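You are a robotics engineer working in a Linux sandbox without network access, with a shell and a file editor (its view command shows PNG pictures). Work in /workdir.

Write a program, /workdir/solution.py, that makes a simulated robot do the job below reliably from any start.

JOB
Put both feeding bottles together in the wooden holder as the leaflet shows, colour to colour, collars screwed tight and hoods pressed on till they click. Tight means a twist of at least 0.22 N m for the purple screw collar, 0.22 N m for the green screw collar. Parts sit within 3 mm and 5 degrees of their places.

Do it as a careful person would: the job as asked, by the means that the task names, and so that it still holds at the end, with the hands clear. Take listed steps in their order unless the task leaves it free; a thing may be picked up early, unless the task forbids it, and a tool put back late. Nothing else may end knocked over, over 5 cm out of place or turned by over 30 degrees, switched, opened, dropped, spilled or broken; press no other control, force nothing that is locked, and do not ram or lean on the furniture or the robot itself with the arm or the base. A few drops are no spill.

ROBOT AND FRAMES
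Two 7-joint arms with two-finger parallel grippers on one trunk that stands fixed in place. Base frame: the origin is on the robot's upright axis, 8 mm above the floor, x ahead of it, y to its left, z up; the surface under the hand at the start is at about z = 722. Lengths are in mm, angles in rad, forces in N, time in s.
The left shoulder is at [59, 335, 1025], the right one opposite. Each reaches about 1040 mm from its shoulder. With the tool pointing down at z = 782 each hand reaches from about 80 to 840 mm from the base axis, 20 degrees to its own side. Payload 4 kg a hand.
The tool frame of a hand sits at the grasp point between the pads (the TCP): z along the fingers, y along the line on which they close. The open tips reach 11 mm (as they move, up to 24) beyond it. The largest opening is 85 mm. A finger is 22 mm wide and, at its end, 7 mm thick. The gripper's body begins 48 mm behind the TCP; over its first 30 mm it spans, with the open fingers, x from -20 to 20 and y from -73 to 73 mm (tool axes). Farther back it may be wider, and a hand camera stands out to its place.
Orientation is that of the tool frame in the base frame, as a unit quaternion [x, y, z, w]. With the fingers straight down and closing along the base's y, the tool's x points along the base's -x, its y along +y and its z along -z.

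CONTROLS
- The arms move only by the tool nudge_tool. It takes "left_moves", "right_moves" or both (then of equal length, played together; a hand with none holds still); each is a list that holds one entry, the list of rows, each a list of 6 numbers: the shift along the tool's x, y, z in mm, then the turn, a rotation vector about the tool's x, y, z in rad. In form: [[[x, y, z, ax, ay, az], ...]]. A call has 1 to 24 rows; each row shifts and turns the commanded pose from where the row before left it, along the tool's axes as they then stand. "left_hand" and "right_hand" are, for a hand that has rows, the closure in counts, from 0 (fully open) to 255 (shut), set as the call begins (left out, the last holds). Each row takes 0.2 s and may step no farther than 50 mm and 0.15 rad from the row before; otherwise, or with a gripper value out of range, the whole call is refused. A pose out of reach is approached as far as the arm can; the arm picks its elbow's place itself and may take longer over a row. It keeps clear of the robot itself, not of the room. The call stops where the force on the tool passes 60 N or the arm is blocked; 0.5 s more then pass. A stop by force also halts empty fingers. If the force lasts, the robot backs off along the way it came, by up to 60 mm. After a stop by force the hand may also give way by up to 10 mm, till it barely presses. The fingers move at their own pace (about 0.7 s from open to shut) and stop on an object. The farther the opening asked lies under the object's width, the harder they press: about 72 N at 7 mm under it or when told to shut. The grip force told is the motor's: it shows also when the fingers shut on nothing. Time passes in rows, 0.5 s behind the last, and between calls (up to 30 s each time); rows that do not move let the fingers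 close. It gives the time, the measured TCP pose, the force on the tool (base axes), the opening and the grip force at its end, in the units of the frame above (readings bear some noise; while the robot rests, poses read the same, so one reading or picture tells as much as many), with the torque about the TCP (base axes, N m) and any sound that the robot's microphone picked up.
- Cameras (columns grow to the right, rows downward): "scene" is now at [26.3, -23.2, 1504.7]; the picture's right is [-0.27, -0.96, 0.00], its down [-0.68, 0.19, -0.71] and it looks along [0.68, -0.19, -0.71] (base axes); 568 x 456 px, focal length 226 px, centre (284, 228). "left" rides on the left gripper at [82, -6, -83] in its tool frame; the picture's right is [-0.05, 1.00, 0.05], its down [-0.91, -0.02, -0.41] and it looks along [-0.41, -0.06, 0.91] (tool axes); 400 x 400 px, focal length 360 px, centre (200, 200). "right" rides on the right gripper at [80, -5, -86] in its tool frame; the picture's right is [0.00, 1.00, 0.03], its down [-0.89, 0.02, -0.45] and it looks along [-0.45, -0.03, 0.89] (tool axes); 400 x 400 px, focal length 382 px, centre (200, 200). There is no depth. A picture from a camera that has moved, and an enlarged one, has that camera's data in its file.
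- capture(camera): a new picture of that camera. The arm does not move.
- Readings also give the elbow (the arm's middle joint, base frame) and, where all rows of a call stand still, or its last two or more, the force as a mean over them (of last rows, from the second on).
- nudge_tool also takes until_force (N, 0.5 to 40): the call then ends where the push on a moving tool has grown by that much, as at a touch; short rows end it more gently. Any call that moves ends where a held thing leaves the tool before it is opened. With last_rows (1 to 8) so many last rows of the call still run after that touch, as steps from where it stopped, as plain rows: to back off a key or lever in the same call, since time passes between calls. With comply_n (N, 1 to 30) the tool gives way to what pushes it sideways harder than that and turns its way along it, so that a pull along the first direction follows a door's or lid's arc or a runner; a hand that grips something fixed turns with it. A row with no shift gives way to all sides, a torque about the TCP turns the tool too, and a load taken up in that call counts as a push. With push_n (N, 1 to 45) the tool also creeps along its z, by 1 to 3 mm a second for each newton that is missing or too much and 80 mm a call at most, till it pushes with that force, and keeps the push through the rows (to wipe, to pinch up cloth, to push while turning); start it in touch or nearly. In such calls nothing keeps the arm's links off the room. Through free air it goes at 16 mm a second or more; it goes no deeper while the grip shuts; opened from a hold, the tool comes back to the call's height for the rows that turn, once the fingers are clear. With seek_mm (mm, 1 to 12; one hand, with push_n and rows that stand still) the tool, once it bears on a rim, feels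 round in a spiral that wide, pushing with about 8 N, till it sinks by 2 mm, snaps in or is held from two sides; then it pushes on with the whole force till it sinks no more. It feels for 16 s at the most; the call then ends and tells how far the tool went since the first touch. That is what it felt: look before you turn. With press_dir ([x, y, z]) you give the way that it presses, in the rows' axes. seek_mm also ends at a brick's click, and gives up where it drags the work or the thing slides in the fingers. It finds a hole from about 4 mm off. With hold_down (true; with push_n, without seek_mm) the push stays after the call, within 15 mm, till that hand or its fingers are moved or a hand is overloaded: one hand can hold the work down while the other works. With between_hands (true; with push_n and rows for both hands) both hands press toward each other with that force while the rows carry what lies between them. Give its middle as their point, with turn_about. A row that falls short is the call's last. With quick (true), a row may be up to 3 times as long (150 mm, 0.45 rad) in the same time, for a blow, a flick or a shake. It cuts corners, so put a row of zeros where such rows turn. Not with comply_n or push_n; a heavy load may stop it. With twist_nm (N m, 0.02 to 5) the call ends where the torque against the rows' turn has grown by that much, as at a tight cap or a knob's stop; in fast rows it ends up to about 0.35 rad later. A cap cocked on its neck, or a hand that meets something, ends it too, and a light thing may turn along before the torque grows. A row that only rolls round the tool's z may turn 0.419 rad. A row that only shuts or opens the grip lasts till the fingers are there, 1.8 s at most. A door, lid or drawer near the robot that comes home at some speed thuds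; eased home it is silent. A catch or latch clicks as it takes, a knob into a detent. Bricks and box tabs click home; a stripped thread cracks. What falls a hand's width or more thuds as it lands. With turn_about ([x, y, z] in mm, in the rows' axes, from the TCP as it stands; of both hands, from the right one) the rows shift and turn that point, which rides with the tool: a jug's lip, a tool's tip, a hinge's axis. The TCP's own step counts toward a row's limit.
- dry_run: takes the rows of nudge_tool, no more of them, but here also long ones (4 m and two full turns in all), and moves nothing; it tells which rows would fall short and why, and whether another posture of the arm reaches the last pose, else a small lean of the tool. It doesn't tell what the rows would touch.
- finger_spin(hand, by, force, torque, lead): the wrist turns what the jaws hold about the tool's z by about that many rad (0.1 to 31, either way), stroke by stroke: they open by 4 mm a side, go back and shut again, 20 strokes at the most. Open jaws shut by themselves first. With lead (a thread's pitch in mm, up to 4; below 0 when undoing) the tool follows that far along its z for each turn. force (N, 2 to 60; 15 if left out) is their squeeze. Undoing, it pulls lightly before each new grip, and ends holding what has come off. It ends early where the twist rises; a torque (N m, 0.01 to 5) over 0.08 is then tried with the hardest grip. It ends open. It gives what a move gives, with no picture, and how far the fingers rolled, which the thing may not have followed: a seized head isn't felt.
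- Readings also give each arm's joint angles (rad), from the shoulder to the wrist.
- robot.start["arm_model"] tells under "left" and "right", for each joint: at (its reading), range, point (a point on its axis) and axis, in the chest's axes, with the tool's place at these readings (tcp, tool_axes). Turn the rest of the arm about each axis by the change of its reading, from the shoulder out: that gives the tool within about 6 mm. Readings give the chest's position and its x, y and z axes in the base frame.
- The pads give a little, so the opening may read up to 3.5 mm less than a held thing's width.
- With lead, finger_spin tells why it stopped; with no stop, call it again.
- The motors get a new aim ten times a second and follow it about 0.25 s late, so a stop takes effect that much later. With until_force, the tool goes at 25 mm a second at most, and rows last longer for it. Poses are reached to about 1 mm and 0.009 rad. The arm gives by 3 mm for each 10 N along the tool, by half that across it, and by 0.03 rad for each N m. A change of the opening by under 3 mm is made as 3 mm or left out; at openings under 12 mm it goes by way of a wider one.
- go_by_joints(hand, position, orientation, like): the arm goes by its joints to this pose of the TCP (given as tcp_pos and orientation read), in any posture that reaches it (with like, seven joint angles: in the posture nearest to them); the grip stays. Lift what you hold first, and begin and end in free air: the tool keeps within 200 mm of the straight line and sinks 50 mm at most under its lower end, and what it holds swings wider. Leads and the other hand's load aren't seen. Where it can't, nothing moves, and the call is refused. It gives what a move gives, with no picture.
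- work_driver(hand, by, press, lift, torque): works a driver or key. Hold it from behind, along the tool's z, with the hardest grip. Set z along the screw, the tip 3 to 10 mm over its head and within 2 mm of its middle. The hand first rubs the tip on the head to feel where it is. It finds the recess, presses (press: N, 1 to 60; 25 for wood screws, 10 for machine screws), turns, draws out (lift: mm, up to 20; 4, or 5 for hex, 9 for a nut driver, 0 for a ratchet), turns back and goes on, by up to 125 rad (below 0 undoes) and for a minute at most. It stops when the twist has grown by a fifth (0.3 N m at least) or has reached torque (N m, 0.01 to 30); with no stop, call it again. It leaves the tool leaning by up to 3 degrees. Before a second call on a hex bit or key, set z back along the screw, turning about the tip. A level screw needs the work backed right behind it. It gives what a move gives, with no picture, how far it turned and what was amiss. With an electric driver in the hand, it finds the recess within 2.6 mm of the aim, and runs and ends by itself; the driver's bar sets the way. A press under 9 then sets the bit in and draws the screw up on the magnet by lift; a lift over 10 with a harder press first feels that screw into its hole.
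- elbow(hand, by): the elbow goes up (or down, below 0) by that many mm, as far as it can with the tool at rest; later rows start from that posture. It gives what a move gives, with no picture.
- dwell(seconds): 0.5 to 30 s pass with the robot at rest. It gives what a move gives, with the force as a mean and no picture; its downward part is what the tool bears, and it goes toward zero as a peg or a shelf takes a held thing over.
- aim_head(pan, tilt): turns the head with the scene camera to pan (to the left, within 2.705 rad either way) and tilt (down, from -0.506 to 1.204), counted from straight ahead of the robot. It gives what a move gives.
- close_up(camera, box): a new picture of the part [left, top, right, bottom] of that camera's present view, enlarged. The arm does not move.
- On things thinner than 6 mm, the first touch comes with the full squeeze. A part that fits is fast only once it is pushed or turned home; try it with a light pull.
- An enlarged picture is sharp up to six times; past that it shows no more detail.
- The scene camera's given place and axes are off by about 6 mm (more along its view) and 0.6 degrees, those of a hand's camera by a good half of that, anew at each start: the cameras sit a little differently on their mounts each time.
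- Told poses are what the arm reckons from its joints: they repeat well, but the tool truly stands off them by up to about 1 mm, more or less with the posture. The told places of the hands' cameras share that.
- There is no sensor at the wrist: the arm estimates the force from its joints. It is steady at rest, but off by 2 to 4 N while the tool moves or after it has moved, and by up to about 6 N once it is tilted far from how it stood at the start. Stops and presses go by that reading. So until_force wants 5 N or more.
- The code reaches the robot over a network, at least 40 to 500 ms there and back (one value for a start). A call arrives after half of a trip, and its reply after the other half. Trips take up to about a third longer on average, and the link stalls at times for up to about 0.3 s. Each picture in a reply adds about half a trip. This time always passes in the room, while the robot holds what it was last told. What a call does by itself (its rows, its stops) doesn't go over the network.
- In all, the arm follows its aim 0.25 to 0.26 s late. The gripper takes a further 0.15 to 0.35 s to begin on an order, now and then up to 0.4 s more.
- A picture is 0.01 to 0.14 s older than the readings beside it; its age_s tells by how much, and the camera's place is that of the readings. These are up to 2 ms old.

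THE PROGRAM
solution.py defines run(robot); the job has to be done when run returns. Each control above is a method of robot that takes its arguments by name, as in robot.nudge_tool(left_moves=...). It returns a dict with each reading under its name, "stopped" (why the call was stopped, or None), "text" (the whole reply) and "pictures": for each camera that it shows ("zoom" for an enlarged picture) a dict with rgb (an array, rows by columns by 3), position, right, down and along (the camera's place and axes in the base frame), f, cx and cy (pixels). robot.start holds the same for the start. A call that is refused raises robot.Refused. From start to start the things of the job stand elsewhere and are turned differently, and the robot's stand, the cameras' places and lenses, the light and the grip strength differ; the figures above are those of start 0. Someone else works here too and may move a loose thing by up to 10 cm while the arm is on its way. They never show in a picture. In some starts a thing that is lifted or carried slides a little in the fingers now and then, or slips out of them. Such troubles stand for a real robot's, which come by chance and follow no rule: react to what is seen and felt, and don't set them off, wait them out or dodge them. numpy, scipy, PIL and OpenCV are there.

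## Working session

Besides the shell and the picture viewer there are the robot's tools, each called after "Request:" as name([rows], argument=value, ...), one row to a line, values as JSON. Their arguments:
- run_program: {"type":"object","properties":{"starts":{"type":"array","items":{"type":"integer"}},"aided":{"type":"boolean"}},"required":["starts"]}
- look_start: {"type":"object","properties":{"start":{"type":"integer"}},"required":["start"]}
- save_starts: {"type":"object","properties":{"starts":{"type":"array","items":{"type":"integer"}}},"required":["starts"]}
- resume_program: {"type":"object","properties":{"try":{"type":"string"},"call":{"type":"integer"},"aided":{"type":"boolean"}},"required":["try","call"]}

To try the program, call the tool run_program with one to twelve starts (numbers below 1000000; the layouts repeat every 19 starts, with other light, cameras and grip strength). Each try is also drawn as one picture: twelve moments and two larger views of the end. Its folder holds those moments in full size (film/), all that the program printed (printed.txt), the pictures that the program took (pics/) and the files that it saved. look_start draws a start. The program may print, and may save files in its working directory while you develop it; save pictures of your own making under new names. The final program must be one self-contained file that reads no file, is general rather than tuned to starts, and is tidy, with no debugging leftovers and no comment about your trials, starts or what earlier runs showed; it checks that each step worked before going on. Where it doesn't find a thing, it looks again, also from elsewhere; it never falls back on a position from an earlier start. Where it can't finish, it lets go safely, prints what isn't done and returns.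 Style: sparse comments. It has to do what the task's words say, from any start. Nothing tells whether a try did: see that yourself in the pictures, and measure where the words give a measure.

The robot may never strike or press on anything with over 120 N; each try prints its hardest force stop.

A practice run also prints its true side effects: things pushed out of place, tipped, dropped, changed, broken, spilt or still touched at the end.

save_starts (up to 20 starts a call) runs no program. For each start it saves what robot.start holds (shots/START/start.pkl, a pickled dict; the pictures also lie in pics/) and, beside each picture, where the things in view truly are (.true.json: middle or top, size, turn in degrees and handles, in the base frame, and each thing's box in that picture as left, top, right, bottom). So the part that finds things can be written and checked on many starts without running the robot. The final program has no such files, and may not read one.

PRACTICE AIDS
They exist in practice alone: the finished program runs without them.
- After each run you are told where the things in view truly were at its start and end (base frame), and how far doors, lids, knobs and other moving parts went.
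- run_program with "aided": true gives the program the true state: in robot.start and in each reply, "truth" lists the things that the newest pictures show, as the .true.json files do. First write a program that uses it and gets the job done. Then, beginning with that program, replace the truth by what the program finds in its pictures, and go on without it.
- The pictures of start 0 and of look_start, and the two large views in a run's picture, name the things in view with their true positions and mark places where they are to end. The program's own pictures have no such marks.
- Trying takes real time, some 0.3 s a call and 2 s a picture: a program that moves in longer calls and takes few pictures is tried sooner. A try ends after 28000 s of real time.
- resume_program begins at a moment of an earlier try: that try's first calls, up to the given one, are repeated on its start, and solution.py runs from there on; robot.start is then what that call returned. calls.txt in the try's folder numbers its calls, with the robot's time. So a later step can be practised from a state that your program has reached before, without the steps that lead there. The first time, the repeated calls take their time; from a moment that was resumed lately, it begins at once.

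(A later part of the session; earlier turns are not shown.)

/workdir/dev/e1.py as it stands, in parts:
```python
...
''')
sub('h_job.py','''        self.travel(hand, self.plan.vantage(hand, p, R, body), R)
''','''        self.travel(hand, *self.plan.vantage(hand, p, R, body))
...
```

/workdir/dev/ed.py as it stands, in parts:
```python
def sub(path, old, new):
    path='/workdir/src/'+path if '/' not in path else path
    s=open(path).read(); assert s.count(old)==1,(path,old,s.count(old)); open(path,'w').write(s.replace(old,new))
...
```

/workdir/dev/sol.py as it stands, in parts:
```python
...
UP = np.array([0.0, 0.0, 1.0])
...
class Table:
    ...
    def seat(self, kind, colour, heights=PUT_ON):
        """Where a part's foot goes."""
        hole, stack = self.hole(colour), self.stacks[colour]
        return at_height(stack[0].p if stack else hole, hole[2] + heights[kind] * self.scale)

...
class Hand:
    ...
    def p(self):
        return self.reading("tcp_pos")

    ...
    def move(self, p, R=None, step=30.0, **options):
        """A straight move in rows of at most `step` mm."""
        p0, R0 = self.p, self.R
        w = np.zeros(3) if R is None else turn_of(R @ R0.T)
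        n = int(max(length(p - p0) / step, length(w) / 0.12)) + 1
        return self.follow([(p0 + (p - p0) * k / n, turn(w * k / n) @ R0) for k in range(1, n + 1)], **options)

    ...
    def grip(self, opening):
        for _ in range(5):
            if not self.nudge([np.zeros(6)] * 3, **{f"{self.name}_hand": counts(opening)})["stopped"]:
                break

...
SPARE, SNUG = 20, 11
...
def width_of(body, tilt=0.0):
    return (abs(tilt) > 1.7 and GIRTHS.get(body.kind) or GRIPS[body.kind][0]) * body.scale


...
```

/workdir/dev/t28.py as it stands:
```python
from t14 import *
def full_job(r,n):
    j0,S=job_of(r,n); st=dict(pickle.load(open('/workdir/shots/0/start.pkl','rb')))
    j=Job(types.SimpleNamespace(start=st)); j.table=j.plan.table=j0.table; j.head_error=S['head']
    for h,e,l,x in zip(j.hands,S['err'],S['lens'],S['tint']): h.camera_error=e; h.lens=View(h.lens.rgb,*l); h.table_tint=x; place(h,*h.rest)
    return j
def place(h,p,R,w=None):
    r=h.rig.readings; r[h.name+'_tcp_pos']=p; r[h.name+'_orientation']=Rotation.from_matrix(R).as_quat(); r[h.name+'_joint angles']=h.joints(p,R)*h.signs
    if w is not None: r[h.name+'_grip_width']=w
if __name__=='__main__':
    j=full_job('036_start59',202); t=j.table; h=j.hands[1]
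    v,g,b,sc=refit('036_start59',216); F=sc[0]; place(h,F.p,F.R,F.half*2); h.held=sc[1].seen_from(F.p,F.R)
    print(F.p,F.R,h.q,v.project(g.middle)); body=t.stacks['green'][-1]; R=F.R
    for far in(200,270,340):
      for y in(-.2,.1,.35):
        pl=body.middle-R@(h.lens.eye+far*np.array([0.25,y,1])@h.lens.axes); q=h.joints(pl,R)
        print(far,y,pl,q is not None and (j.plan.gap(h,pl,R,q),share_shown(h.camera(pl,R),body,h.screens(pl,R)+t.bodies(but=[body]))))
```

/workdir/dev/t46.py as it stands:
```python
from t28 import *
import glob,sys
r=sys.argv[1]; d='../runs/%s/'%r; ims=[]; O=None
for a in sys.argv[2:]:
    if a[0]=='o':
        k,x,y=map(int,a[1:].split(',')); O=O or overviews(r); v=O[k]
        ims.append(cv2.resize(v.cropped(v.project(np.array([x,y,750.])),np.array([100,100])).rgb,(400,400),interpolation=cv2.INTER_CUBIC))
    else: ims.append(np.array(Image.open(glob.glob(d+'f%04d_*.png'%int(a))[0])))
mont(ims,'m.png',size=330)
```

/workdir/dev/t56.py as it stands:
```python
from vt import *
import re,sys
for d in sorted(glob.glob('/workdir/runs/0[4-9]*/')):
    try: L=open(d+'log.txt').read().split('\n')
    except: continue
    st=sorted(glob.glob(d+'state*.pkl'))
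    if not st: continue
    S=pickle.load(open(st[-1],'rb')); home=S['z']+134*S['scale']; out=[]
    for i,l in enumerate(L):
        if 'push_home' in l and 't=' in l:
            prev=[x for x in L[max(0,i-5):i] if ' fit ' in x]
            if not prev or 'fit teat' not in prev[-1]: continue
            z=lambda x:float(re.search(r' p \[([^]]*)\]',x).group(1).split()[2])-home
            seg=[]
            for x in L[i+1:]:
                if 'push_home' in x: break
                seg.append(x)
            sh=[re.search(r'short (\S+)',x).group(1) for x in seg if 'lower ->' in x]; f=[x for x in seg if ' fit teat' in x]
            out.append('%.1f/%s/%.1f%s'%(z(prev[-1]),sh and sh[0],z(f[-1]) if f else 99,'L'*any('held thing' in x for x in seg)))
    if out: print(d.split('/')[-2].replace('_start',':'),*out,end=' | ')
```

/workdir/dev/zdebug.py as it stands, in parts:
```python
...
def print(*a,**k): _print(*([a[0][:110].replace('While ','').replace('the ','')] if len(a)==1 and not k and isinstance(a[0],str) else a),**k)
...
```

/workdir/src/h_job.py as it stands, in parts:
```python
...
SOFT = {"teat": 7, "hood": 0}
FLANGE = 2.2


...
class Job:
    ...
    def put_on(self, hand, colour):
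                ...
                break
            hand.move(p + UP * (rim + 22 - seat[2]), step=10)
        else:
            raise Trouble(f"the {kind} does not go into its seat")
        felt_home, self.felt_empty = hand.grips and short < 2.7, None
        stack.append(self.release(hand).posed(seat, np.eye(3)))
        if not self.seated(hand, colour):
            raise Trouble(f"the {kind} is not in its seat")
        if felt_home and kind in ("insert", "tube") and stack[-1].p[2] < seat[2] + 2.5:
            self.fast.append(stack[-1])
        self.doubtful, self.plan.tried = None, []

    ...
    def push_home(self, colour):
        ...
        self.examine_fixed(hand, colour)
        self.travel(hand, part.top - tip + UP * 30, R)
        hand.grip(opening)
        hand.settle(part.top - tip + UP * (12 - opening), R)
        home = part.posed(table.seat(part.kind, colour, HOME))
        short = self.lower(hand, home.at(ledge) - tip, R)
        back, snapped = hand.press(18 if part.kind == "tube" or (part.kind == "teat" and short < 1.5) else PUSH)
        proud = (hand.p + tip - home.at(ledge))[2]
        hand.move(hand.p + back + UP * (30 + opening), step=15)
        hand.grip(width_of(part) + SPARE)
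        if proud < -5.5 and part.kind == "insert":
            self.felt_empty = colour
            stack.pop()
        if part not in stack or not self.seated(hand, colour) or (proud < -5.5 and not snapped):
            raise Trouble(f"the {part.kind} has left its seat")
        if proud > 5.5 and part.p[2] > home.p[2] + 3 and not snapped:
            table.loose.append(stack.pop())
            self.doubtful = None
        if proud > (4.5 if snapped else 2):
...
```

```bash
cd /workdir/dev; python3 t56.py | fold -w 200; echo; grep -n -A32 'push_home' ../runs/066_start422/log.txt | sed -n 1,90p | cut -c1-200
```

```text
040:101 0.9/1.0/-1.4 1.3/0.6/-0.8 | 040:14 -0.5/0.3/-1.3 -1.1/0.5/-0.9 | 040:15 -1.0/-0.2/-1.3 -1.2/-0.5/-0.3 | 040:16 -1.3/-0.2/-1.1 -0.2/-0.1/-1.5 | 040:17 5.8/3.1/-0.1 1.5/-0.2/0.4 | 040:18 -1.0/0.
2/-0.1 -1.0/-0.2/-0.5 | 042:36 8.1/1.0/0.6 7.5/4.7/1.3 | 042:55 0.1/0.2/0.3 1.2/0.1/0.3 | 042:78 -0.2/0.1/-0.5 6.6/4.4/-0.7 | 043:200 -1.8/-0.1/-1.5 -0.4/-0.6/-1.8 | 043:55 0.6/-0.1/0.6 7.1/6.1/0.7 | 
044:209 -0.7/-0.0/-1.1 -1.5/0.5/-1.0 | 044:210 6.7/5.1/0.5 -0.7/-0.1/-0.8 | 044:211 6.3/0.7/-1.4 2.3/2.2/-1.2 | 044:212 -1.1/0.7/-0.8 -0.8/0.6/-1.4 | 044:213 0.1/-0.1/-1.1 7.4/3.8/-1.3 | 044:214 -0.7/
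0.1/-1.1 -1.0/-0.4/-0.7 | 044:215 -1.4/-1.1/-0.9 -1.0/-0.1/-0.8 | 044:216 -0.6/1.1/-0.0 -0.6/-0.3/-0.7 | 045:217 -0.6/0.1/-0.5 -1.1/0.1/-1.8 | 045:221 -0.1/0.4/0.7 0.2/0.6/0.2 | 045:222 -0.5/0.6/-1.0 
-0.2/1.0/-0.3 | 045:223 -0.9/0.5/-1.3 -0.9/-0.4/-1.1 | 046:224 -1.2/-0.1/-0.8 -0.8/0.2/-1.0 | 046:225 1.0/1.7/0.9 -0.5/0.8/-0.5 | 047:226 7.2/7.9/5.0 4.9/5.7/3.6 3.2/3.8/3.0 2.8/2.5/3.4 3.9/2.6/3.4 3.
5/2.2/3.5 3.5/2.4/3.3 3.3/2.3/3.4 3.5/2.4/-0.6 7.7/8.0/3.5 1.8/3.4/2.5 | 047:229 -0.4/0.8/-0.2 -1.1/-0.5/-0.9 | 048:226 -0.2/0.5/-0.1 | 049:300 -0.5/-0.8/-0.8 -0.5/0.1/-0.7 | 049:301 -0.5/0.1/-1.0L -1
.3/0.5/-1.1 | 049:302 0.1/-0.4/-0.4 0.3/-0.1/0.0 | 049:303 -1.1/-0.0/-1.2 1.8/1.0/-0.3 | 049:304 4.5/0.9/-1.7 5.4/0.3/-1.4 | 049:305 -0.1/0.7/-0.5 -1.1/0.5/-0.5 | 049:306 -0.2/-0.5/-0.1 7.0/7.1/-0.2L 
| 049:307 -0.7/-0.3/-0.9 -1.5/-0.4/-0.6L | 051:305 2.2/21.5/0.7L -0.2/20.5/-0.9 -0.8/0.5/-0.7 -0.5/0.7/-1.3 | 051:307 -0.2/-0.0/-0.6L -0.7/0.3/-0.4 | 051:308 -0.1/0.2/-0.3L 0.5/0.3/-1.2L | 051:309 -0.
9/-0.1/-1.1 -0.9/-0.2/-1.0 | 051:310 -1.0/0.1/-0.9 1.1/2.2/-2.4L | 051:311 0.6/0.8/0.6L 0.0/-0.4/-1.0L | 051:312 -1.4/0.9/-1.5 0.8/2.8/-2.1 | 051:313 1.9/4.1/0.3L -0.4/0.7/0.6 | 059:401 0.3/-0.1/-0.1 
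| 061:410 -1.0/0.8/-0.2 -0.9/0.8/0.2 | 061:411 -0.8/0.7/-0.4 -0.3/1.0/0.0 | 061:412 -1.6/0.8/-1.9L 0.6/0.4/-2.1 | 061:413 0.3/1.3/-1.3L -0.5/0.9/-0.7 | 061:414 -1.6/-0.0/-1.4 -0.5/0.1/-0.6 | 061:415 -
1.3/0.2/-1.3 0.3/1.7/-1.5L | 061:416 6.6/3.0/-0.0L 7.3/5.3/0.4 | 061:417 -1.3/0.5/-1.4L -0.7/-0.0/-0.8 | 061:418 -0.8/0.5/-0.8 -1.3/0.7/-1.4 | 061:419 -0.4/0.0/-0.8 -1.3/-0.2/-1.2 | 061:420 6.5/0.3/-0
.4 -0.6/-0.2/-0.6 | 061:421 -1.4/-0.3/-1.4L -1.0/0.2/-1.0 | 066:422 5.6/0.8/-1.1 7.1/4.3/28.0L -9.4/[]/-0.1 -8.0/[]/-0.2 -8.5/[]/-0.2 -9.9/[]/-0.1 -5.6/[]/-0.2 | 066:423 -1.0/-0.6/-0.9 -0.8/-0.5/-0.2 
| 066:424 0.4/1.9/-1.2L -0.6/1.2/-0.3 | 066:425 -0.5/-0.2/26.2L -0.4/0.3/-0.1 -0.7/0.3/-1.0 | 066:426 -1.8/-0.1/-1.8 1.6/3.5/-2.1L | 066:427 7.3/6.0/0.9L 1.6/2.7/0.0L | 066:428 -0.9/1.6/-1.9L 7.4/1.9/
-2.0L | 066:429 -1.6/-0.4/0.1 -1.3/-0.5/-0.2 | 066:430 -2.1/-0.1/0.1 0.1/0.3/-0.0 | 066:431 0.1/-0.1/-0.3 -0.1/-0.3/-1.2 | 066:432 6.9/-0.5/-0.9 6.6/5.4/-1.4L | 066:433 -0.5/-0.1/16.2 -0.6/0.6/0.1L | 
127:224 t=425 push_home purple
128-228    fit teat 0.47 (first 0.47 of 4) p [736.76  -4.69 873.33] moved [ 0.8   0.73 -0.09] lean 0.000 ERR 
129-229    grip -> right asked 29.3 got 29.6 F 0
130-233    lower -> short 0.8 off [0.33 0.19] F [0.9 0.  0.8]
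131-236    press -> (np.float64(18.9), False, array([742.7,  -2.2, 894.8]), array([-0.7, -1.4, 17.1]), 'tip 124.4')
132-238    grip -> right asked 46.6 got 46.0 F 0
133-239    fit teat 0.79 (first 0.79 of 4) p [736.46  -6.22 866.8 ] moved [-0.3  -1.53 -1.07] lean 0.021 ERR 
134-239    seated -> True
135:239    push_home -> None
136-239 t=451 add teat green
137-239 t=451 pick left teat/[576.7 249.2 738.5]^0.00 6.02 0.15
138-241    grip -> left asked 46.6 got 46.7 F 0
139-243    fit teat 0.72 (first 0.72 of 5) p [576.89 250.   738.  ] moved [ 0.22  0.81 -0.52] lean 0.001 ERR 
140-247    lower -> short -0.1 off [-0.78 -0.41] F [1.8 0.5 1.3]
141-248    fit teat 0.77 (first 0.77 of 4) p [576.86 249.83 737.55] moved [-0.03 -0.17 -0.45] lean 0.002 ERR 
142-251    grip -> left asked 18.9 got 22.4 F 27
143-252 t=474 put_on left green
144-259    fit insert 0.77 (first 0.77 of 4) p [640.48 -26.38 858.46] moved [-1.1  -0.83  0.25] lean 0.001 ERR 
145-260    fit teat 0.75 (first 0.75 of 1) p [611.57 -25.   909.6 ] moved [0.18 0.28 0.24] lean 0.007 ERR 
146-265    lower -> short 0.3 off [ 0.19 -0.28] F [ 0.3 -1.1  2.5]
147-266    grip -> left asked 46.6 got 46.0 F 0
148-268    fit teat 0.83 (first 0.48 of 4) p [640.63 -26.81 874.97] moved [ 0.15 -0.44  7.1 ] lean 0.005 ERR 
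149-268    seated -> True
150-268    add -> None
151:268 t=496 push_home green
152-272    fit teat 0.73 (first 0.73 of 4) p [640.24 -26.32 874.54] moved [-0.39  0.49 -0.43] lean 0.002 ERR 
153-273    grip -> right asked 29.3 got 30.0 F 0
154-277    > nudge_tool right stopped in row 13 (right hand): the force on the tool changed by as mu   [640.6, -25.8, 897.9] [0.5, 0.8, -0.6]
155-278    lower -> short 4.3 off [-0.44 -0.28] F [0.  0.3 4. ]
156-280    press -> (np.float64(38.8), False, array([643. , -25. , 892.6]), array([-9. , -3.7, 43.4]), 'tip 124.5')
157-281    > nudge_tool right stopped in row 5 (right hand): the held thing left the tool; the comma   [640.8, -25.9, 922.7] [0.9, 0.5, -2.0]
158-282    grip -> right asked 46.6 got 45.6 F 0
159-283    fit teat 0.77 (first 0.23 of 16) p [645.48 -35.11 895.82] moved [ 5.24 -8.79 27.95] lean 0.025 ERR 
160-283    seated -> False
161:283 TROUBLE in push_home the teat has left its seat
162-283 t=524 recover False
163-284    grip -> left asked 61.0 got 60.8 F 0
164-285    grip -> right asked 60.6 got 59.7 F 0
165-288    > go_by_joints right  thud, thud  [329.5, -519.0, 1060.2] [0.1, 0.6, -0.3]
166-295    read_overview -> holder/[688.4 -15.1 738.5]^0.00:0.00 stand/[684.7 163.8 738.3]^0.00:0.91 teat/[645.5 -35.1 895.8]^0.02:0.77 hood/purple[ 515.1 -192.3  738.5]^0.00:0.67 collar/purple[ 638.9
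167-295 t=535 review green
168-297    fit teat 0.48 (first 0.13 of 13) p [643.85 -23.95 865.5 ] moved [ 3.61  2.38 -2.37] lean 0.326 ERR 
169-297    seated -> False
170-297    read_overview -> holder/[688.4 -15.1 738.5]^0.00:0.00 stand/[684.7 163.8 738.3]^0.00:0.91 teat/[643.8 -23.9 865.5]^0.33:0.48 hood/purple[ 515.1 -192.3  738.5]^0.00:0.67 collar/purple[ 638.9
171-297 t=544 add teat green
172-297 t=544 pick right teat/[643.8 -23.9 865.5]^0.33 0.34 0.45
173-298    grip -> right asked 46.6 got 45.6 F 0
174-300    fit teat 0.57 (first 0.52 of 102) p [642.5  -25.99 858.87] moved [-1.35 -2.04 -6.63] lean 0.438 ERR 
175-305    lower -> short 0.0 off [-0.25 -0.83] F [ 1.3 -0.1  0.3]
176-306    fit teat 0.39 (first 0.39 of 4) p [641.9  -26.01 858.73] moved [-0.6  -0.03 -0.14] lean 0.456 ERR 
177-306 TROUBLE in pick the teat is not where it was seen
178-306 t=564 recover True
179-307    grip -> left asked 75.8 got 76.0 F 0
180-308    grip -> right asked 60.6 got 59.7 F 0
181-318    read_overview -> holder/[688.4 -15.1 738.5]^0.00:0.00 stand/[684.7 163.8 738.3]^0.00:0.91 hood/purple[ 514.7 -192.2  738.5]^0.00:0.67 collar/purple[ 638.9 -369.6  738.5]^0.00:0.74 hood/gree
182-318 t=574 review green
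183-320    fit teat 0.48 (first 0.17 of 7) p [641.99 -25.71 858.43] moved [ 1.75  0.61 -9.44] lean 0.029 ERR 
184-320    seated -> True
185-320    read_overview -> holder/[688.4 -15.1 738.5]^0.00:0.00 stand/[684.7 163.8 738.3]^0.00:0.91 hood/purple[ 514.7 -192.2  738.5]^0.00:0.67 collar/purple[ 638.9 -369.6  738.5]^0.00:0.74 hood/gree
186:320 t=583 push_home green
187-322    fit teat 0.34 (first 0.34 of 4) p [645.6  -24.21 867.78] moved [ 3.62  1.51 -0.09] lean 0.000 ERR 
188:322 TROUBLE in push_home the teat is not where it was
189-322 t=586 recover False
190-323    grip -> left asked 91.0 got 84.7 F 0
191-324    grip -> right asked 74.7 got 74.9 F 0
192-332    read_overview -> holder/[688.4 -15.1 738.5]^0.00:0.00 stand/[684.7 163.8 738.3]^0.00:0.91 hood/purple[ 514.7 -192.1  738.5]^0.00:0.67 collar/purple[ 638.9 -369.6  738.5]^0.00:0.71 hood/gree
193-332 t=594 review green
194-334    fit teat 0.55 (first 0.34 of 13) p [641.32 -26.11 860.78] moved [-0.67 -0.39 -7.09] lean 0.327 ERR 
195-334    seated -> False
196-334    read_overview -> holder/[688.4 -15.1 738.5]^0.00:0.00 stand/[684.7 163.8 738.3]^0.00:0.91 teat/[641.3 -26.1 860.8]^0.33:0.55 hood/purple[ 514.7 -192.1  738.5]^0.00:0.67 collar/purple[ 638.9
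197-334 t=602 add teat green
198-334 t=602 pick right teat/[641.3 -26.1 860.8]^0.33 0.46 0.45
199-335    grip -> right asked 46.6 got 45.6 F 0
200-337    fit teat 0.61 (first 0.58 of 102) p [641.56 -25.64 862.2 ] moved [0.25 0.47 1.43] lean 0.255 ERR 
201-342    lower -> short 0.1 off [-0.39 -0.09] F [0.4 0.  0.9]
202-343    fit teat 0.56 (first 0.56 of 4) p [642.41 -25.75 859.27] moved [ 0.84 -0.11 -2.93] lean 0.275 ERR 
203-347    grip -> right asked 18.9 got 18.6 F 0
204-348    grip -> right asked 15.6 got 15.6 F 0
205-349    grip -> right asked 46.6 got 45.6 F 0
206-349 TROUBLE in pick the fingers missed the teat
207-349 t=631 recover False
208-350    grip -> left asked 99.7 got 84.7 F 0
209-351    grip -> right asked 60.6 got 59.7 F 0
210-361    read_overview -> holder/[688.4 -15.1 738.5]^0.00:0.00 stand/[684.7 163.8 738.3]^0.00:0.91 hood/purple[ 515.1 -192.3  738.5]^0.00:0.67 collar/purple[ 638.9 -369.6  738.5]^0.00:0.73 hood/gree
211-361 t=640 review green
212-363    fit teat 0.53 (first 0.35 of 13) p [641.48 -26.39 860.77] moved [-0.51 -0.68 -7.1 ] lean 0.330 ERR 
213-363    seated -> False
214-363    read_overview -> holder/[688.4 -15.1 738.5]^0.00:0.00 stand/[684.7 163.8 738.3]^0.00:0.91 teat/[641.5 -26.4 860.8]^0.33:0.53 hood/purple[ 515.1 -192.3  738.5]^0.00:0.67 collar/purple[ 638.9
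215-363 t=649 add teat green
216-363 t=649 pick left teat/[641.5 -26.4 860.8]^0.33 0.48 0.45
```

```bash
cd /workdir; for r in 425 433; do grep -n -A12 'push_home' runs/066_start$r/log.txt | grep -B12 -A3 'TROUBLE in push_home' | head -24| cut -c1-200; echo; done; sed -n 274,290p runs/066_start422/calls.txt | cut -c1-260; ls runs/066_start422/state* | tr '\n' ' '; cat dev/zresume.py
```

```text
130:232 t=408 push_home purple
131-234    fit teat 0.78 (first 0.78 of 4) p [723.88  21.7  868.43] moved [-0.09 -0.02 -0.25] lean 0.001 ERR 
132-235    grip -> left asked 31.5 got 31.5 F 0
133-239    lower -> short -0.2 off [0.27 0.12] F [ 2.  -0.1 -1. ]
134-242    > nudge_tool left stopped in row 1 (left hand): the held thing left the tool; the comman   [730.7, 20.4, 895.6] [0.1, -0.1, 3.4]
135-242    press -> (np.float64(0.0), False, array([730.7,  20.4, 895.6]), array([ 0.1, -0.1,  3.4]), 'tip 124.4')
136-244    > nudge_tool left  thud  [730.5, 21.2, 953.2] [0.6, 0.4, -1.1]
137-244    grip -> left asked 48.8 got 47.9 F 0
138-245    fit teat 0.08 (first 0.03 of 40) p [734.96  27.97 894.83] moved [11.08  6.27 26.16] lean 0.746 ERR 
139-245    seated -> False
140:245 TROUBLE in push_home the teat has left its seat
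141-245 t=424 recover False
142-246    grip -> right asked 51.1 got 50.9 F 0
143-247    grip -> left asked 62.9 got 63.1 F 0

90-148    > nudge_tool right stopped in row 6 (right hand): the force on the tool changed by as muc   [628.6, -206.6, 908.2] [-0.9, 0.2, 1.7]
91-149    > nudge_tool right stopped in row 4 (right hand): the force on the tool changed by as muc   [629.1, -206.5, 907.7] [-0.4, 0.8, 1.2]
--
155:265 t=476 push_home green
156-267    fit teat 0.76 (first 0.76 of 4) p [ 737.72 -220.12  874.66] moved [ 0.05 -0.19 -0.28] lean 0.002 ERR 
157-268    grip -> right asked 32.0 got 32.0 F 0
158-272    lower -> short -0.1 off [-0.47  0.9 ] F [-0.1  1.7  2.1]
159-275    press -> (np.float64(16.9), False, array([ 746.4, -217.3,  901.4]), array([-4.3,  0.5, 19.5]), 'tip 124.6')
160-277    > nudge_tool right  thud  [745.6, -217.7, 963.9] [0.5, -0.5, 0.8]
161-277    grip -> right asked 49.3 got 48.8 F 0
162-278    fit teat 0.14 (first 0.06 of 40) p [ 745.47 -215.42  891.15] moved [ 7.75  4.7  16.2 ] lean 0.138 ERR 
163-278    seated -> False
164:278 TROUBLE in push_home the teat has left its seat
165-278 t=492 recover True
166-279    grip -> left asked 65.0 got 65.2 F 0
167-280    grip -> right asked 63.8 got 64.0 F 0

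274 509.8 s nudge_tool
275 510.7 s nudge_tool
276 511.6 s nudge_tool
277 515.3 s nudge_tool
278 516.4 s nudge_tool
279 518.1 s nudge_tool
280 520.4 s nudge_tool
281 521.9 s nudge_tool
282 523.5 s nudge_tool
283 523.7 s close_up
284 526.6 s nudge_tool
285 528.3 s nudge_tool
286 529.9 s nudge_tool
287 531.1 s nudge_tool
288 535.2 s go_by_joints
289 535.4 s capture
290 535.9 s close_up
runs/066_start422/state0020.pkl runs/066_start422/state0031.pkl runs/066_start422/state0056.pkl runs/066_start422/state0081.pkl runs/066_start422/state0112.pkl runs/066_start422/state0138.pkl runs/066_start422/state0169.pkl runs/066_start422/state0197.pkl runs/066_start422/state0224.pkl runs/066_start422/state0239.pkl runs/066_start422/state0268.pkl S=pickle.load(open(RESUME,'rb'))
def init(self,robot):
    import types
    G['job']=self; G['n']=int(RESUME[-8:-4]); st=dict(pickle.load(open('/workdir/shots/0/start.pkl','rb')))
    _init(self,types.SimpleNamespace(start=st)); self.rig.robot=robot; self.rig.call('dwell',seconds=.5)
    B=lambda x:x and Body(*x); t=self.table
    for h,e,l in zip(self.hands,S['err'],S['lens']): h.camera_error=e; h.lens=View(h.lens.rgb,*l)
    self.head_error=S['head']; t.tint=S['top']; t.z=S['z']; t.scale=S['scale']; t.rim=S['rim']; t.holder=B(S['holder']); t.stand=B(S['stand'])
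    t.loose=[B(b) for b in S['loose']]; t.stacks={c:[B(b) for b in s] for c,s in S['stacks'].items()}
    f=np.unpackbits(S['clutter'])[:CELLS[...,0].size].reshape(CELLS.shape[:3])>0; t.clutter=ndimage.distance_transform_edt(~f)*CELL-CELL/2
    self.marks=[0,0]; self.slides_left=0; self.fast=[t.stacks[c][i] for c,i in S['fast']]
    for h,x in zip(self.hands,S['tint']): h.table_tint=x
Job.__init__=init
Job.begin=lambda s:None
```

```bash
cd /workdir/dev; cat > t57.py <<'E'
import re,glob,collections,numpy as np
R={'bottle':26,'insert':14,'tube':3,'teat':17.8,'collar':23.6,'hood':24}
D=collections.defaultdict(list)
for d in sorted(glob.glob('/workdir/runs/0[4-9]*/')):
    try: L=open(d+'log.txt').read().split('\n')
    except: continue
    for i,l in enumerate(L):
        if 'seated -> True' in l and ' fit ' in L[i-1]:
            m=re.search(r'fit (\w+) (\S+).*moved \[([^]]*)\] lean (\S+)',L[i-1])
            k=m.group(1); z=float(m.group(3).split()[2]); lean=float(m.group(4))
            D[k].append((round(z-R[k]*lean,1),float(m.group(2)),d.split('/')[-2],l.split()[0]))
for k,v in D.items(): print(k,len(v),sorted(v)[:6])
E
python3 t57.py
```

```text
bottle 150 [(-2.2, 0.68, '040_start18', '53'), (-1.5, 0.63, '066_start431', '129'), (-1.1, 0.58, '061_start415', '56'), (-1.0, 0.8, '051_start312', '83'), (-0.8, 0.77, '051_start312', '57'), (-0.6, 0.64, '066_start424', '60')]
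insert 179 [(-7.4, 0.42, '045_start218', '481'), (-6.2, 0.44, '045_start218', '506'), (-4.3, 0.41, '045_start218', '370'), (-4.3, 0.43, '045_start218', '422'), (-4.2, 0.41, '045_start218', '342'), (-2.5, 0.46, '045_start218', '317')]
tube 161 [(-3.0, 0.87, '043_start200', '165'), (-2.7, 0.85, '044_start209', '153'), (-2.6, 0.8, '061_start417', '442'), (-2.6, 0.84, '044_start215', '172'), (-2.6, 0.84, '066_start426', '195'), (-2.6, 0.86, '051_start312', '186')]
teat 312 [(-10.8, 0.49, '066_start422', '476'), (-10.0, 0.48, '066_start422', '320'), (-9.6, 0.49, '066_start422', '433'), (-8.9, 0.49, '066_start422', '390'), (-6.6, 0.46, '066_start422', '549'), (-2.4, 0.72, '051_start310', '285')]
collar 289 [(-2.3, 0.67, '045_start217', '957'), (-2.1, 0.62, '043_start200', '611'), (-2.1, 0.66, '045_start217', '891'), (-2.0, 0.66, '045_start217', '844'), (-2.0, 0.68, '051_start312', '427'), (-1.8, 0.65, '049_start304', '391')]
hood 250 [(-9.6, 0.72, '061_start420', '637'), (-9.1, 0.8, '045_start222', '832'), (-8.3, 0.61, '066_start424', '553'), (-7.6, 0.76, '043_start200', '653'), (-7.3, 0.71, '051_start312', '600'), (-6.6, 0.8, '059_start401', '415')]
```

```bash
cd /workdir; grep -B3 -A2 '^637 ' runs/061_start420/log.txt | cut -c1-180; grep -B3 -A2 '^553 ' runs/066_start424/log.txt | cut -c1-180; cd dev; python3 t46.py 066_start422 268 272 283 297
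```

```text
625    fit hood 0.78 (first 0.78 of 1) p [ 639.52 -391.07  920.14] moved [-1.23 -0.29 -3.03] lean 0.028 ERR 
633    lower -> short 0.4 off [-0.11 -0.09] F [ 0.   0.6 -0.9]
634    grip -> right asked 64.7 got 64.4 F 0
637    fit hood 0.72 (first 0.58 of 8) p [ 678.07 -347.42  850.87] moved [-5.93  0.12 -6.78] lean 0.117 ERR 
637    seated -> True
637    add -> None
637 t=1359 push_home green
639    fit hood 0.48 (first 0.48 of 4) p [ 682.78 -348.18  855.98] moved [ 4.71 -0.75 -1.67] lean 0.001 ERR 
641    grip -> right asked 0.0 got 0.0 F 52
544    fit hood 0.67 (first 0.67 of 1) p [633.43 -27.38 924.  ] moved [-1.1   0.92 -4.1 ] lean 0.012 ERR 
550    lower -> short 0.6 off [ 0.33 -0.27] F [-1.3  0.3 -1.5]
551    grip -> left asked 69.6 got 69.9 F 0
553    fit hood 0.61 (first 0.61 of 8) p [653.1  -46.61 850.43] moved [-2.69  3.23 -6.92] lean 0.057 ERR 
553    seated -> True
553    add -> None
553 t=1014 push_home purple
556    fit hood 0.57 (first 0.53 of 4) p [654.63 -50.39 855.59] moved [ 1.53 -3.78 -1.76] lean 0.002 ERR 
558    grip -> right asked 0.0 got 0.0 F 56
```

View /workdir/dev/m.png

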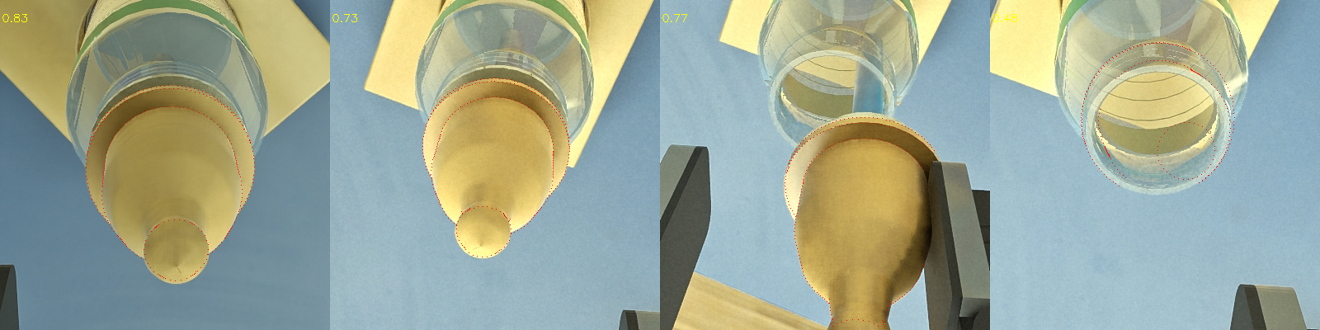

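```bash
cd /workdir/dev; cat > /tmp/e.py <<'E'
from ed import *
sub('h_job.py','''        if felt_home and kind in ("insert", "tube") and stack[-1].p[2] < seat[2] + 2.5:
''','''        if felt_home and stack[-1].p[2] < seat[2] + LOOKS_HOME.get(kind, -np.inf):
''')
sub('h_job.py','''FLANGE = 2.2
''','''# These often drop home by themselves, and need no push if they are seen to stand no higher than this.
LOOKS_HOME = {"insert": 2.5, "tube": 2.5, "teat": 1.4}
FLANGE = 2.2
''')
sub('h_job.py','''        hand.move(hand.p + back + UP * (30 + opening), step=15)
        hand.grip(width_of(part) + SPARE)
''','''        hand.move(hand.p + back + UP * (0 if opening else 10), step=15)
        hand.grip(width_of(part) + SPARE)
        hand.move(hand.p + UP * (20 + 1.3 * opening), step=15)
''')
E
PYTHONPATH=. python3 /tmp/e.py && ./build.sh; cat zdebug.py; ./resume.sh 066_start422 268
```

```text
# ======== development only
import pickle, time, traceback
from PIL import Image
np.set_printoptions(precision=2, suppress=True, linewidth=200)
LOG=open('log.txt','w',buffering=1); G={'n':0,'truth':[],'fits':[],'job':None}
def log(*a): print(G['n'],*a,file=LOG)
def flush_fit():
    F=G['fits']
    if F:
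        n,v,g,b,sc,T=max(F,key=lambda f:f[3].score); G['fits']=[]
        im=v.rgb.copy()
        for u in outline(v,b,sc)[1]: im[int(u[1]+.5),int(u[0]+.5)]=(255,0,0)
        cv2.putText(im,'%.2f'%b.score,(2,26),0,.45,(255,255,0)); Image.fromarray(im).save('f%04d_%s.png'%(n,b.kind))
        pickle.dump(((v.eye,v.axes,v.f,v.centre),[(x.kind,x.p,x.scale,x.R,x.colour,x.squash) if isinstance(x,Body) else (x.p,x.R,x.half*2) for x in [F[0][2],b,*sc]]),open('f%04d.pkl'%n,'wb'))
        c=[o for o in T if b.kind in o['name'].split()[-1]]
        e=min(((b.middle-o['centre'],o['tilt']) for o in c),key=lambda t:length(t[0]),default='')
        print(n,'   fit',b.kind,'%.2f'%b.score,'(first %.2f of %d)'%(F[0][3].score,len(F)),'p',b.p,'moved',b.p-F[0][2].p,'lean %.3f'%b.lean,'ERR',e,file=LOG)
_call=Rig.call
def call(self,control,**k):
    flush_fit(); G['n']+=1
    r=_call(self,control,**k)
    if r.get('truth'): G['truth']=r['truth']
    if 'seek_mm' in k: log('   SEEK',[l for l in r['text'].splitlines() if not l.startswith(('left_','right_','chest','clock','head'))])
    if 'twist_nm' in k:
        h='left' if 'left_moves' in k else 'right'; log('   TWIST %.2f'%k['twist_nm'],len(k[h+'_moves'][0]),str(r['stopped'])[11:18],r.get('heard',''),'F',r[h+'_grip_force'],r[h+'_grip_width'],r[h+'_tcp_pos'],r[h+'_contact_force'],r[h+'_ft_torque'][2])
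    elif r.get('stopped') or r.get('heard') or 'out of reach' in r['text']:
        h=k.get('hand') or ('left' if 'left_moves' in k else 'right')
        log('   >',control,h,(r.get('stopped') or '')[:70],r.get('heard',''),'SHORT'*('out of reach' in r['text']),r.get(h+'_tcp_pos'),r.get(h+'_contact_force'))
    return r
Rig.call=call
_fit=fit
def fit(view,guess,free,screens=(),*a,**k):
    b=_fit(view,guess,free,screens,*a,**k)
    if view.size[0]==400: G['fits'].append((G['n'],view,guess.posed(guess.p),b,[s.posed(s.p) if isinstance(s,Body) else s for s in screens],G['truth']))
    return b
def short(a):
    if isinstance(a,Hand): return a.name
    if isinstance(a,Body): return '%s/%s%s^%.2f'%(a.kind,a.colour or '',a.p.round(1),a.lean)
    if isinstance(a,np.ndarray): return str(a.round(1)) if a.ndim==1 else 'R'
    if isinstance(a,(tuple,list)): return '('+' '.join(map(short,a))+')'
    if isinstance(a,float): return '%.2f'%a
    return str(a)
def trace(cls,name,after=None,before=True):
    f=getattr(cls,name)
    def g(self,*a,**k):
        flush_fit()
        if before: log('t=%.0f'%G['job'].rig.readings['clock'],name,*map(short,a))
        try: r=f(self,*a,**k)
        except Exception as t:
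            flush_fit()
            if not hasattr(t,'seen'): t.seen=1; log('TROUBLE in',name,t if isinstance(t,Trouble) else traceback.format_exc().replace('\n',' | '))
            raise
        flush_fit()
        if after: log('  ',name,'->',after(self,r,*a))
        return r
    setattr(cls,name,g)
def state(job):
    B=lambda x:x and (x.kind,x.p,x.scale,x.R,x.colour,x.squash); t=job.table
    pickle.dump(dict(tint=[h.table_tint for h in job.hands],fast=[(c,i) for c,s in t.stacks.items() for i,b in enumerate(s) if b in job.fast],err=[h.camera_error for h in job.hands],lens=[(h.lens.eye,h.lens.axes,h.lens.f,h.lens.centre) for h in job.hands],head=job.head_error,top=t.tint,z=t.z,scale=t.scale,rim=t.rim,holder=B(t.holder),stand=B(t.stand),
        loose=[B(b) for b in t.loose],stacks={c:[B(b) for b in s] for c,s in t.stacks.items()},clutter=np.packbits(t.clutter<0)),open('state%04d.pkl'%G['n'],'wb'))
for n in('pick','put_on','set_down','recover','review','put_aside','drag'): trace(Job,n)
for n in('add','screw','push_home'): trace(Job,n,lambda s,r,*a:state(s))
trace(Job,'calibrate',lambda s,r,*a:(state(s),[h.camera_error*[1,1,1,57,57,57] for h in s.hands],s.head_error*[1,1,1,57,57,57],s.table.z,s.table.scale))
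trace(Job,'read_overview',lambda s,r:' '.join(short(b)+':%.2f'%b.score for b in [s.table.holder,s.table.stand,*s.table.loose] if b),False)
trace(Job,'lower',lambda s,r,h,p,*a:'short %.1f off %s F %s'%(r,(h.p-p)[:2],h.reading('contact_force')),False)
trace(Hand,'press',lambda s,r,f:(round(r[0][2],1),r[1],s.p,s.reading('contact_force'),'tip %.1f'%((s.p[2]+s.R[2,2]*24.3-11*abs(s.R[2,0])*(s.R[2,0]>.05)-G['job'].table.z)/G['job'].table.scale-10)),False); trace(Job,'seated',lambda s,r,*a:r,False)
trace(Job,'hunt',lambda s,r,*a:short(r)+':%.2f'%r.score); trace(Strokes,'run_down',lambda s,r,*a:r)
trace(Hand,'grip',lambda s,r,w:'%s asked %.1f got %.1f F %.0f'%(s.name,w,s.opening,s.reading('grip_force')),False)
for n in('stopover','screwing','dragging','holder_place'): trace(Planner,n,lambda s,r,*a:short(r),False)
_init=Job.__init__
def init(self,robot): G['job']=self; _init(self,robot)
Job.__init__=init
_print=print
def print(*a,**k): _print(*([a[0][:110].replace('While ','').replace('the ','')] if len(a)==1 and not k and isinstance(a[0],str) else a),**k)
_run=run
def run(robot):
    t0=time.time(); c0=time.process_time()
    try: _run(robot)
    finally: flush_fit(); print('real %.0f cpu %.0f'%(time.time()-t0,time.process_time()-c0))
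_lo=Job.look_over
def lo(self):
    global fit
    f0=fit
    def f1(view,g,*a,**k):
        b=f0(view,g,*a,**k)
        if g.kind=='collar' and g.p[2]>self.table.z+80: log('  final',g.colour,'%.2f'%b.score,b.p-g.p)
        return b
    fit=f1
    try: _lo(self)
    finally: fit=f0
Job.look_over=lo
```

Request:
resume_program(try="066_start422", call=268)

```text
start 422: the program ran to its end; ended at 1206 s after 379 calls; force stops 0; side effects: none; picture: runs/067_start422/film.png
truly, at the start (base frame, mm): bottle holder middle [688.0, -16.0, 756.0], turned 12.0 degrees; purple feeding bottle middle [550.0, 350.0, 797.0], turned 112.0 degrees; vent insert middle [776.0, 202.0, 748.0], turned 18.0 degrees; vent tube middle [668.0, 181.0, 792.0], turned -78.0 degrees; latex teat middle [715.0, 343.0, 760.0], turned 41.0 degrees; green feeding bottle middle [619.0, -260.0, 797.0], turned 9.0 degrees; vent insert middle [669.0, -153.0, 748.0], turned 37.0 degrees; vent tube middle [703.0, 147.0, 792.0], turned -9.0 degrees; latex teat middle [576.0, 250.0, 760.0], turned -83.0 degrees; purple screw collar middle [639.0, -371.0, 747.0], turned -122.0 degrees; purple bottle hood middle [515.0, -193.0, 764.0], turned 128.0 degrees; green screw collar middle [488.0, 103.0, 747.0], turned -151.0 degrees; green bottle hood middle [721.0, -267.0, 764.0], turned -157.0 degrees; tube stand middle [685.0, 164.0, 756.0], turned -44.0 degrees
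truly, at the end (base frame, mm): bottle holder middle [688.0, -16.0, 756.0], turned 12.0 degrees; purple feeding bottle middle [736.0, -5.0, 807.0], turned 35.0 degrees; vent insert middle [735.0, -4.0, 868.0], turned 37.0 degrees; vent tube middle [735.0, -5.0, 839.0], turned -88.0 degrees; green feeding bottle middle [642.0, -26.0, 807.0], turned 34.0 degrees; vent insert middle [641.0, -27.0, 868.0], turned 41.0 degrees; vent tube middle [641.0, -27.0, 839.0], turned -34.0 degrees; latex teat middle [642.0, -27.0, 891.0], turned -109.0 degrees; purple screw collar middle [736.0, -5.0, 864.0], turned -173.0 degrees; purple bottle hood middle [736.0, -5.0, 893.0], turned 142.0 degrees; green screw collar middle [642.0, -26.0, 864.0], turned 141.0 degrees; green bottle hood middle [642.0, -26.0, 893.0], turned -132.0 degrees
placing green hood: hood did not come up with hand
Both bottles are put together.
real 1468 cpu 53
```

```bash
cd /workdir; head -16 runs/067_start422/log.txt | cut -c1-200; grep -B8 -A14 'did not come up' runs/067_start422/log.txt | cut -c1-200; for r in 427 428; do echo == $r; grep -B4 -A3 'TROUBLE' runs/066_start$r/log.txt | cut -c1-170; done
```

```text
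269 t=498 push_home green
273    fit teat 0.72 (first 0.72 of 4) p [640.52 -26.35 874.53] moved [-0.11  0.46 -0.44] lean 0.002 ERR 
274    grip -> right asked 29.3 got 30.0 F 0
278    lower -> short 4.8 off [1.18 0.35] F [0.1 1.1 5.3]
280    press -> (np.float64(37.4), False, array([644.2, -23.9, 893.3]), array([-6.9, -2.8, 43.9]), 'tip 125.2')
282    grip -> right asked 46.6 got 46.0 F 0
284    fit teat 0.73 (first 0.73 of 4) p [641.19 -25.94 866.55] moved [ 0.68  0.42 -1.32] lean 0.008 ERR 
284    seated -> True
284    push_home -> None
284 t=526 add collar purple
284 t=526 pick right collar/purple[ 638.9 -369.5  738.5]^0.00 0.52 0.30
285    grip -> right asked 64.9 got 65.0 F 0
289    fit collar 0.65 (first 0.65 of 6) p [ 639.73 -370.26  737.51] moved [ 0.85 -0.73 -0.99] lean 0.000 ERR 
293    lower -> short 0.9 off [ 0.49 -0.45] F [0.3 0.9 1. ]
294    fit collar 0.69 (first 0.69 of 4) p [ 639.79 -370.12  737.51] moved [ 0.06  0.14 -0.  ] lean 0.000 ERR 
298    grip -> right asked 37.9 got 45.6 F 72
573 t=1090 add hood green
573 t=1090 pick right hood/green[ 719.7 -266.9  738.5]^0.00 0.00 0.15
574    grip -> right asked 66.3 got 66.5 F 0
577    fit hood 0.78 (first 0.49 of 142) p [ 722.45 -267.03  738.23] moved [ 2.7  -0.12 -0.28] lean 0.031 ERR 
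581    lower -> short -0.2 off [ 0.62 -0.14] F [ 0.8  0.6 -0.4]
582    fit hood 0.71 (first 0.66 of 4) p [ 722.62 -267.12  738.16] moved [ 0.17 -0.08 -0.07] lean 0.028 ERR 
585    grip -> right asked 39.3 got 41.0 F 10
586    > nudge_tool right stopped in row 5 (right hand): the held thing left the tool; the comma   [718.2, -267.3, 830.3] [0.6, 0.4, -1.0]
586 TROUBLE in pick the hood did not come up with the hand
586 t=1116 recover True
587    grip -> left asked 81.1 got 81.3 F 0
588    grip -> right asked 54.1 got 53.2 F 0
596    read_overview -> holder/[688.4 -15.1 738.5]^0.00:0.00 stand/[684.7 163.8 738.3]^0.00:0.00 hood/green[ 725.  -264.4  738.5]^0.00:0.68
596 t=1123 add hood green
596 t=1123 pick right hood/green[ 725.  -264.4  738.5]^0.00 0.00 0.15
597    grip -> right asked 66.3 got 66.5 F 0
599    fit hood 0.77 (first 0.51 of 142) p [ 727.28 -265.3   738.5 ] moved [ 2.3  -0.87 -0.01] lean 0.043 ERR 
603    lower -> short 0.1 off [-0.09  0.87] F [1.6 0.5 0.5]
604    fit hood 0.65 (first 0.65 of 4) p [ 727.5  -265.44  738.45] moved [ 0.23 -0.14 -0.05] lean 0.040 ERR 
608    > nudge_tool right stopped in row 3 (right hand): the held thing left the tool; the comma   [724.0, -265.5, 774.4] [1.6, 0.7, -0.1]
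609    > nudge_tool right stopped in row 3 (right hand): the held thing left the tool; the comma   [724.0, -265.5, 774.6] [1.8, 0.6, -0.8]
610    grip -> right asked 39.3 got 40.7 F 10
611 t=1156 put_on right green
== 427
210    lower -> short 0.2 off [-0.1  -0.71] F [-0.7 -0.1  1. ]
211    fit teat 0.77 (first 0.77 of 4) p [ 542.57 -488.05  724.65] moved [-0.11  0.12 -0.5 ] lean 0.002 ERR 
215    grip -> right asked 18.5 got 21.6 F 17
216    > nudge_tool right stopped in row 5 (right hand): the held thing left the tool; the comma   [541.8, -488.3, 808.9] [-0.1, 1.0, -0.1]
216 TROUBLE in pick the teat did not come up with the hand
216 t=425 recover True
217    grip -> left asked 49.0 got 48.8 F 0
218    grip -> right asked 32.9 got 32.9 F 0
--
303    > nudge_tool right stopped in row 3 (right hand): the held thing left the tool; the comma   [500.9, -329.3, 754.5] [-1.1, -0.2, -0.5]
304    > nudge_tool right stopped in row 3 (right hand): the held thing left the tool; the comma   [501.0, -329.2, 754.9] [-1.1, -0.1, -0.4]
305    grip -> right asked 18.5 got 20.7 F 6
306    > nudge_tool right stopped in row 5 (right hand): the held thing left the tool; the comma   [501.3, -329.6, 803.2] [-1.4, -0.7, 0.2]
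306 TROUBLE in pick the teat did not come up with the hand
306 t=594 recover True
307    grip -> right asked 32.9 got 33.1 F 0
309    grip -> left asked 60.5 got 60.7 F 0
--
589    lower -> short 0.5 off [-0.02  0.51] F [-1.2 -1.5  0.4]
590    grip -> right asked 65.4 got 65.5 F 0
592    fit hood 0.46 (first 0.34 of 18) p [ 531.08 -100.94  865.83] moved [-3.78  0.22 15.13] lean 0.362 ERR 
592    seated -> False
592 TROUBLE in put_on the hood is not in its seat
592 t=1162 recover True
593    grip -> left asked 74.6 got 74.3 F 0
594    grip -> right asked 80.5 got 80.5 F 0
== 428
587    fit hood 0.58 (first 0.58 of 4) p [ 603.58 -553.04  728.06] moved [ 0.27  0.12 -0.09] lean 0.036 ERR 
591    > nudge_tool right stopped in row 3 (right hand): the held thing left the tool; the comma   [600.5, -552.2, 764.9] [-1.1, -0.3, -1.3]
592    grip -> right asked 40.4 got 40.3 F 28
593    > nudge_tool right stopped in row 5 (right hand): the held thing left the tool; the comma   [600.2, -552.1, 822.1] [-0.5, 2.3, -3.4]
593 TROUBLE in pick the hood did not come up with the hand
593 t=1198 recover True
594    grip -> left asked 77.9 got 77.7 F 0
595    grip -> right asked 55.3 got 54.4 F 0
--
607    lower -> short -0.9 off [ 0.15 -0.31] F [ 1.8  2.9 -1.2]
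608    fit hood 0.72 (first 0.72 of 4) p [ 590.88 -527.54  750.21] moved [-0.2  -0.56 -0.73] lean 1.568 ERR 
612    grip -> right asked 40.4 got 42.9 F 13
613    > nudge_tool right stopped in row 5 (right hand): the held thing left the tool; the comma   [621.1, -512.1, 814.4] [1.3, 2.9, -0.8]
613 TROUBLE in pick the hood did not come up with the hand
613 t=1236 recover False
614    grip -> left asked 92.7 got 85.1 F 0
615    grip -> right asked 55.3 got 55.1 F 0
--
679    fit hood 0.49 (first 0.49 of 4) p [780.62 -19.46 727.26] moved [ 0.4   0.55 -0.95] lean 0.002 ERR 
681    > nudge_tool right stopped in row 3 (right hand): the held thing left the tool; the comma   [776.3, -21.8, 763.9] [0.1, 1.7, -2.7]
682    grip -> right asked 40.4 got 39.2 F 43
683    > nudge_tool right stopped in row 2 (right hand): the held thing left the tool; the comma   [777.0, -21.4, 782.5] [0.2, 0.3, -1.1]
683 TROUBLE in pick the hood did not come up with the hand
683 t=1377 recover True
684    > nudge_tool left stopped in row 2 (right hand): the held thing left the tool; the comma   [329.8, 519.1, 1059.7] [0.1, -0.3, 0.5]
685    grip -> left asked 100.1 got 85.1 F 0
```

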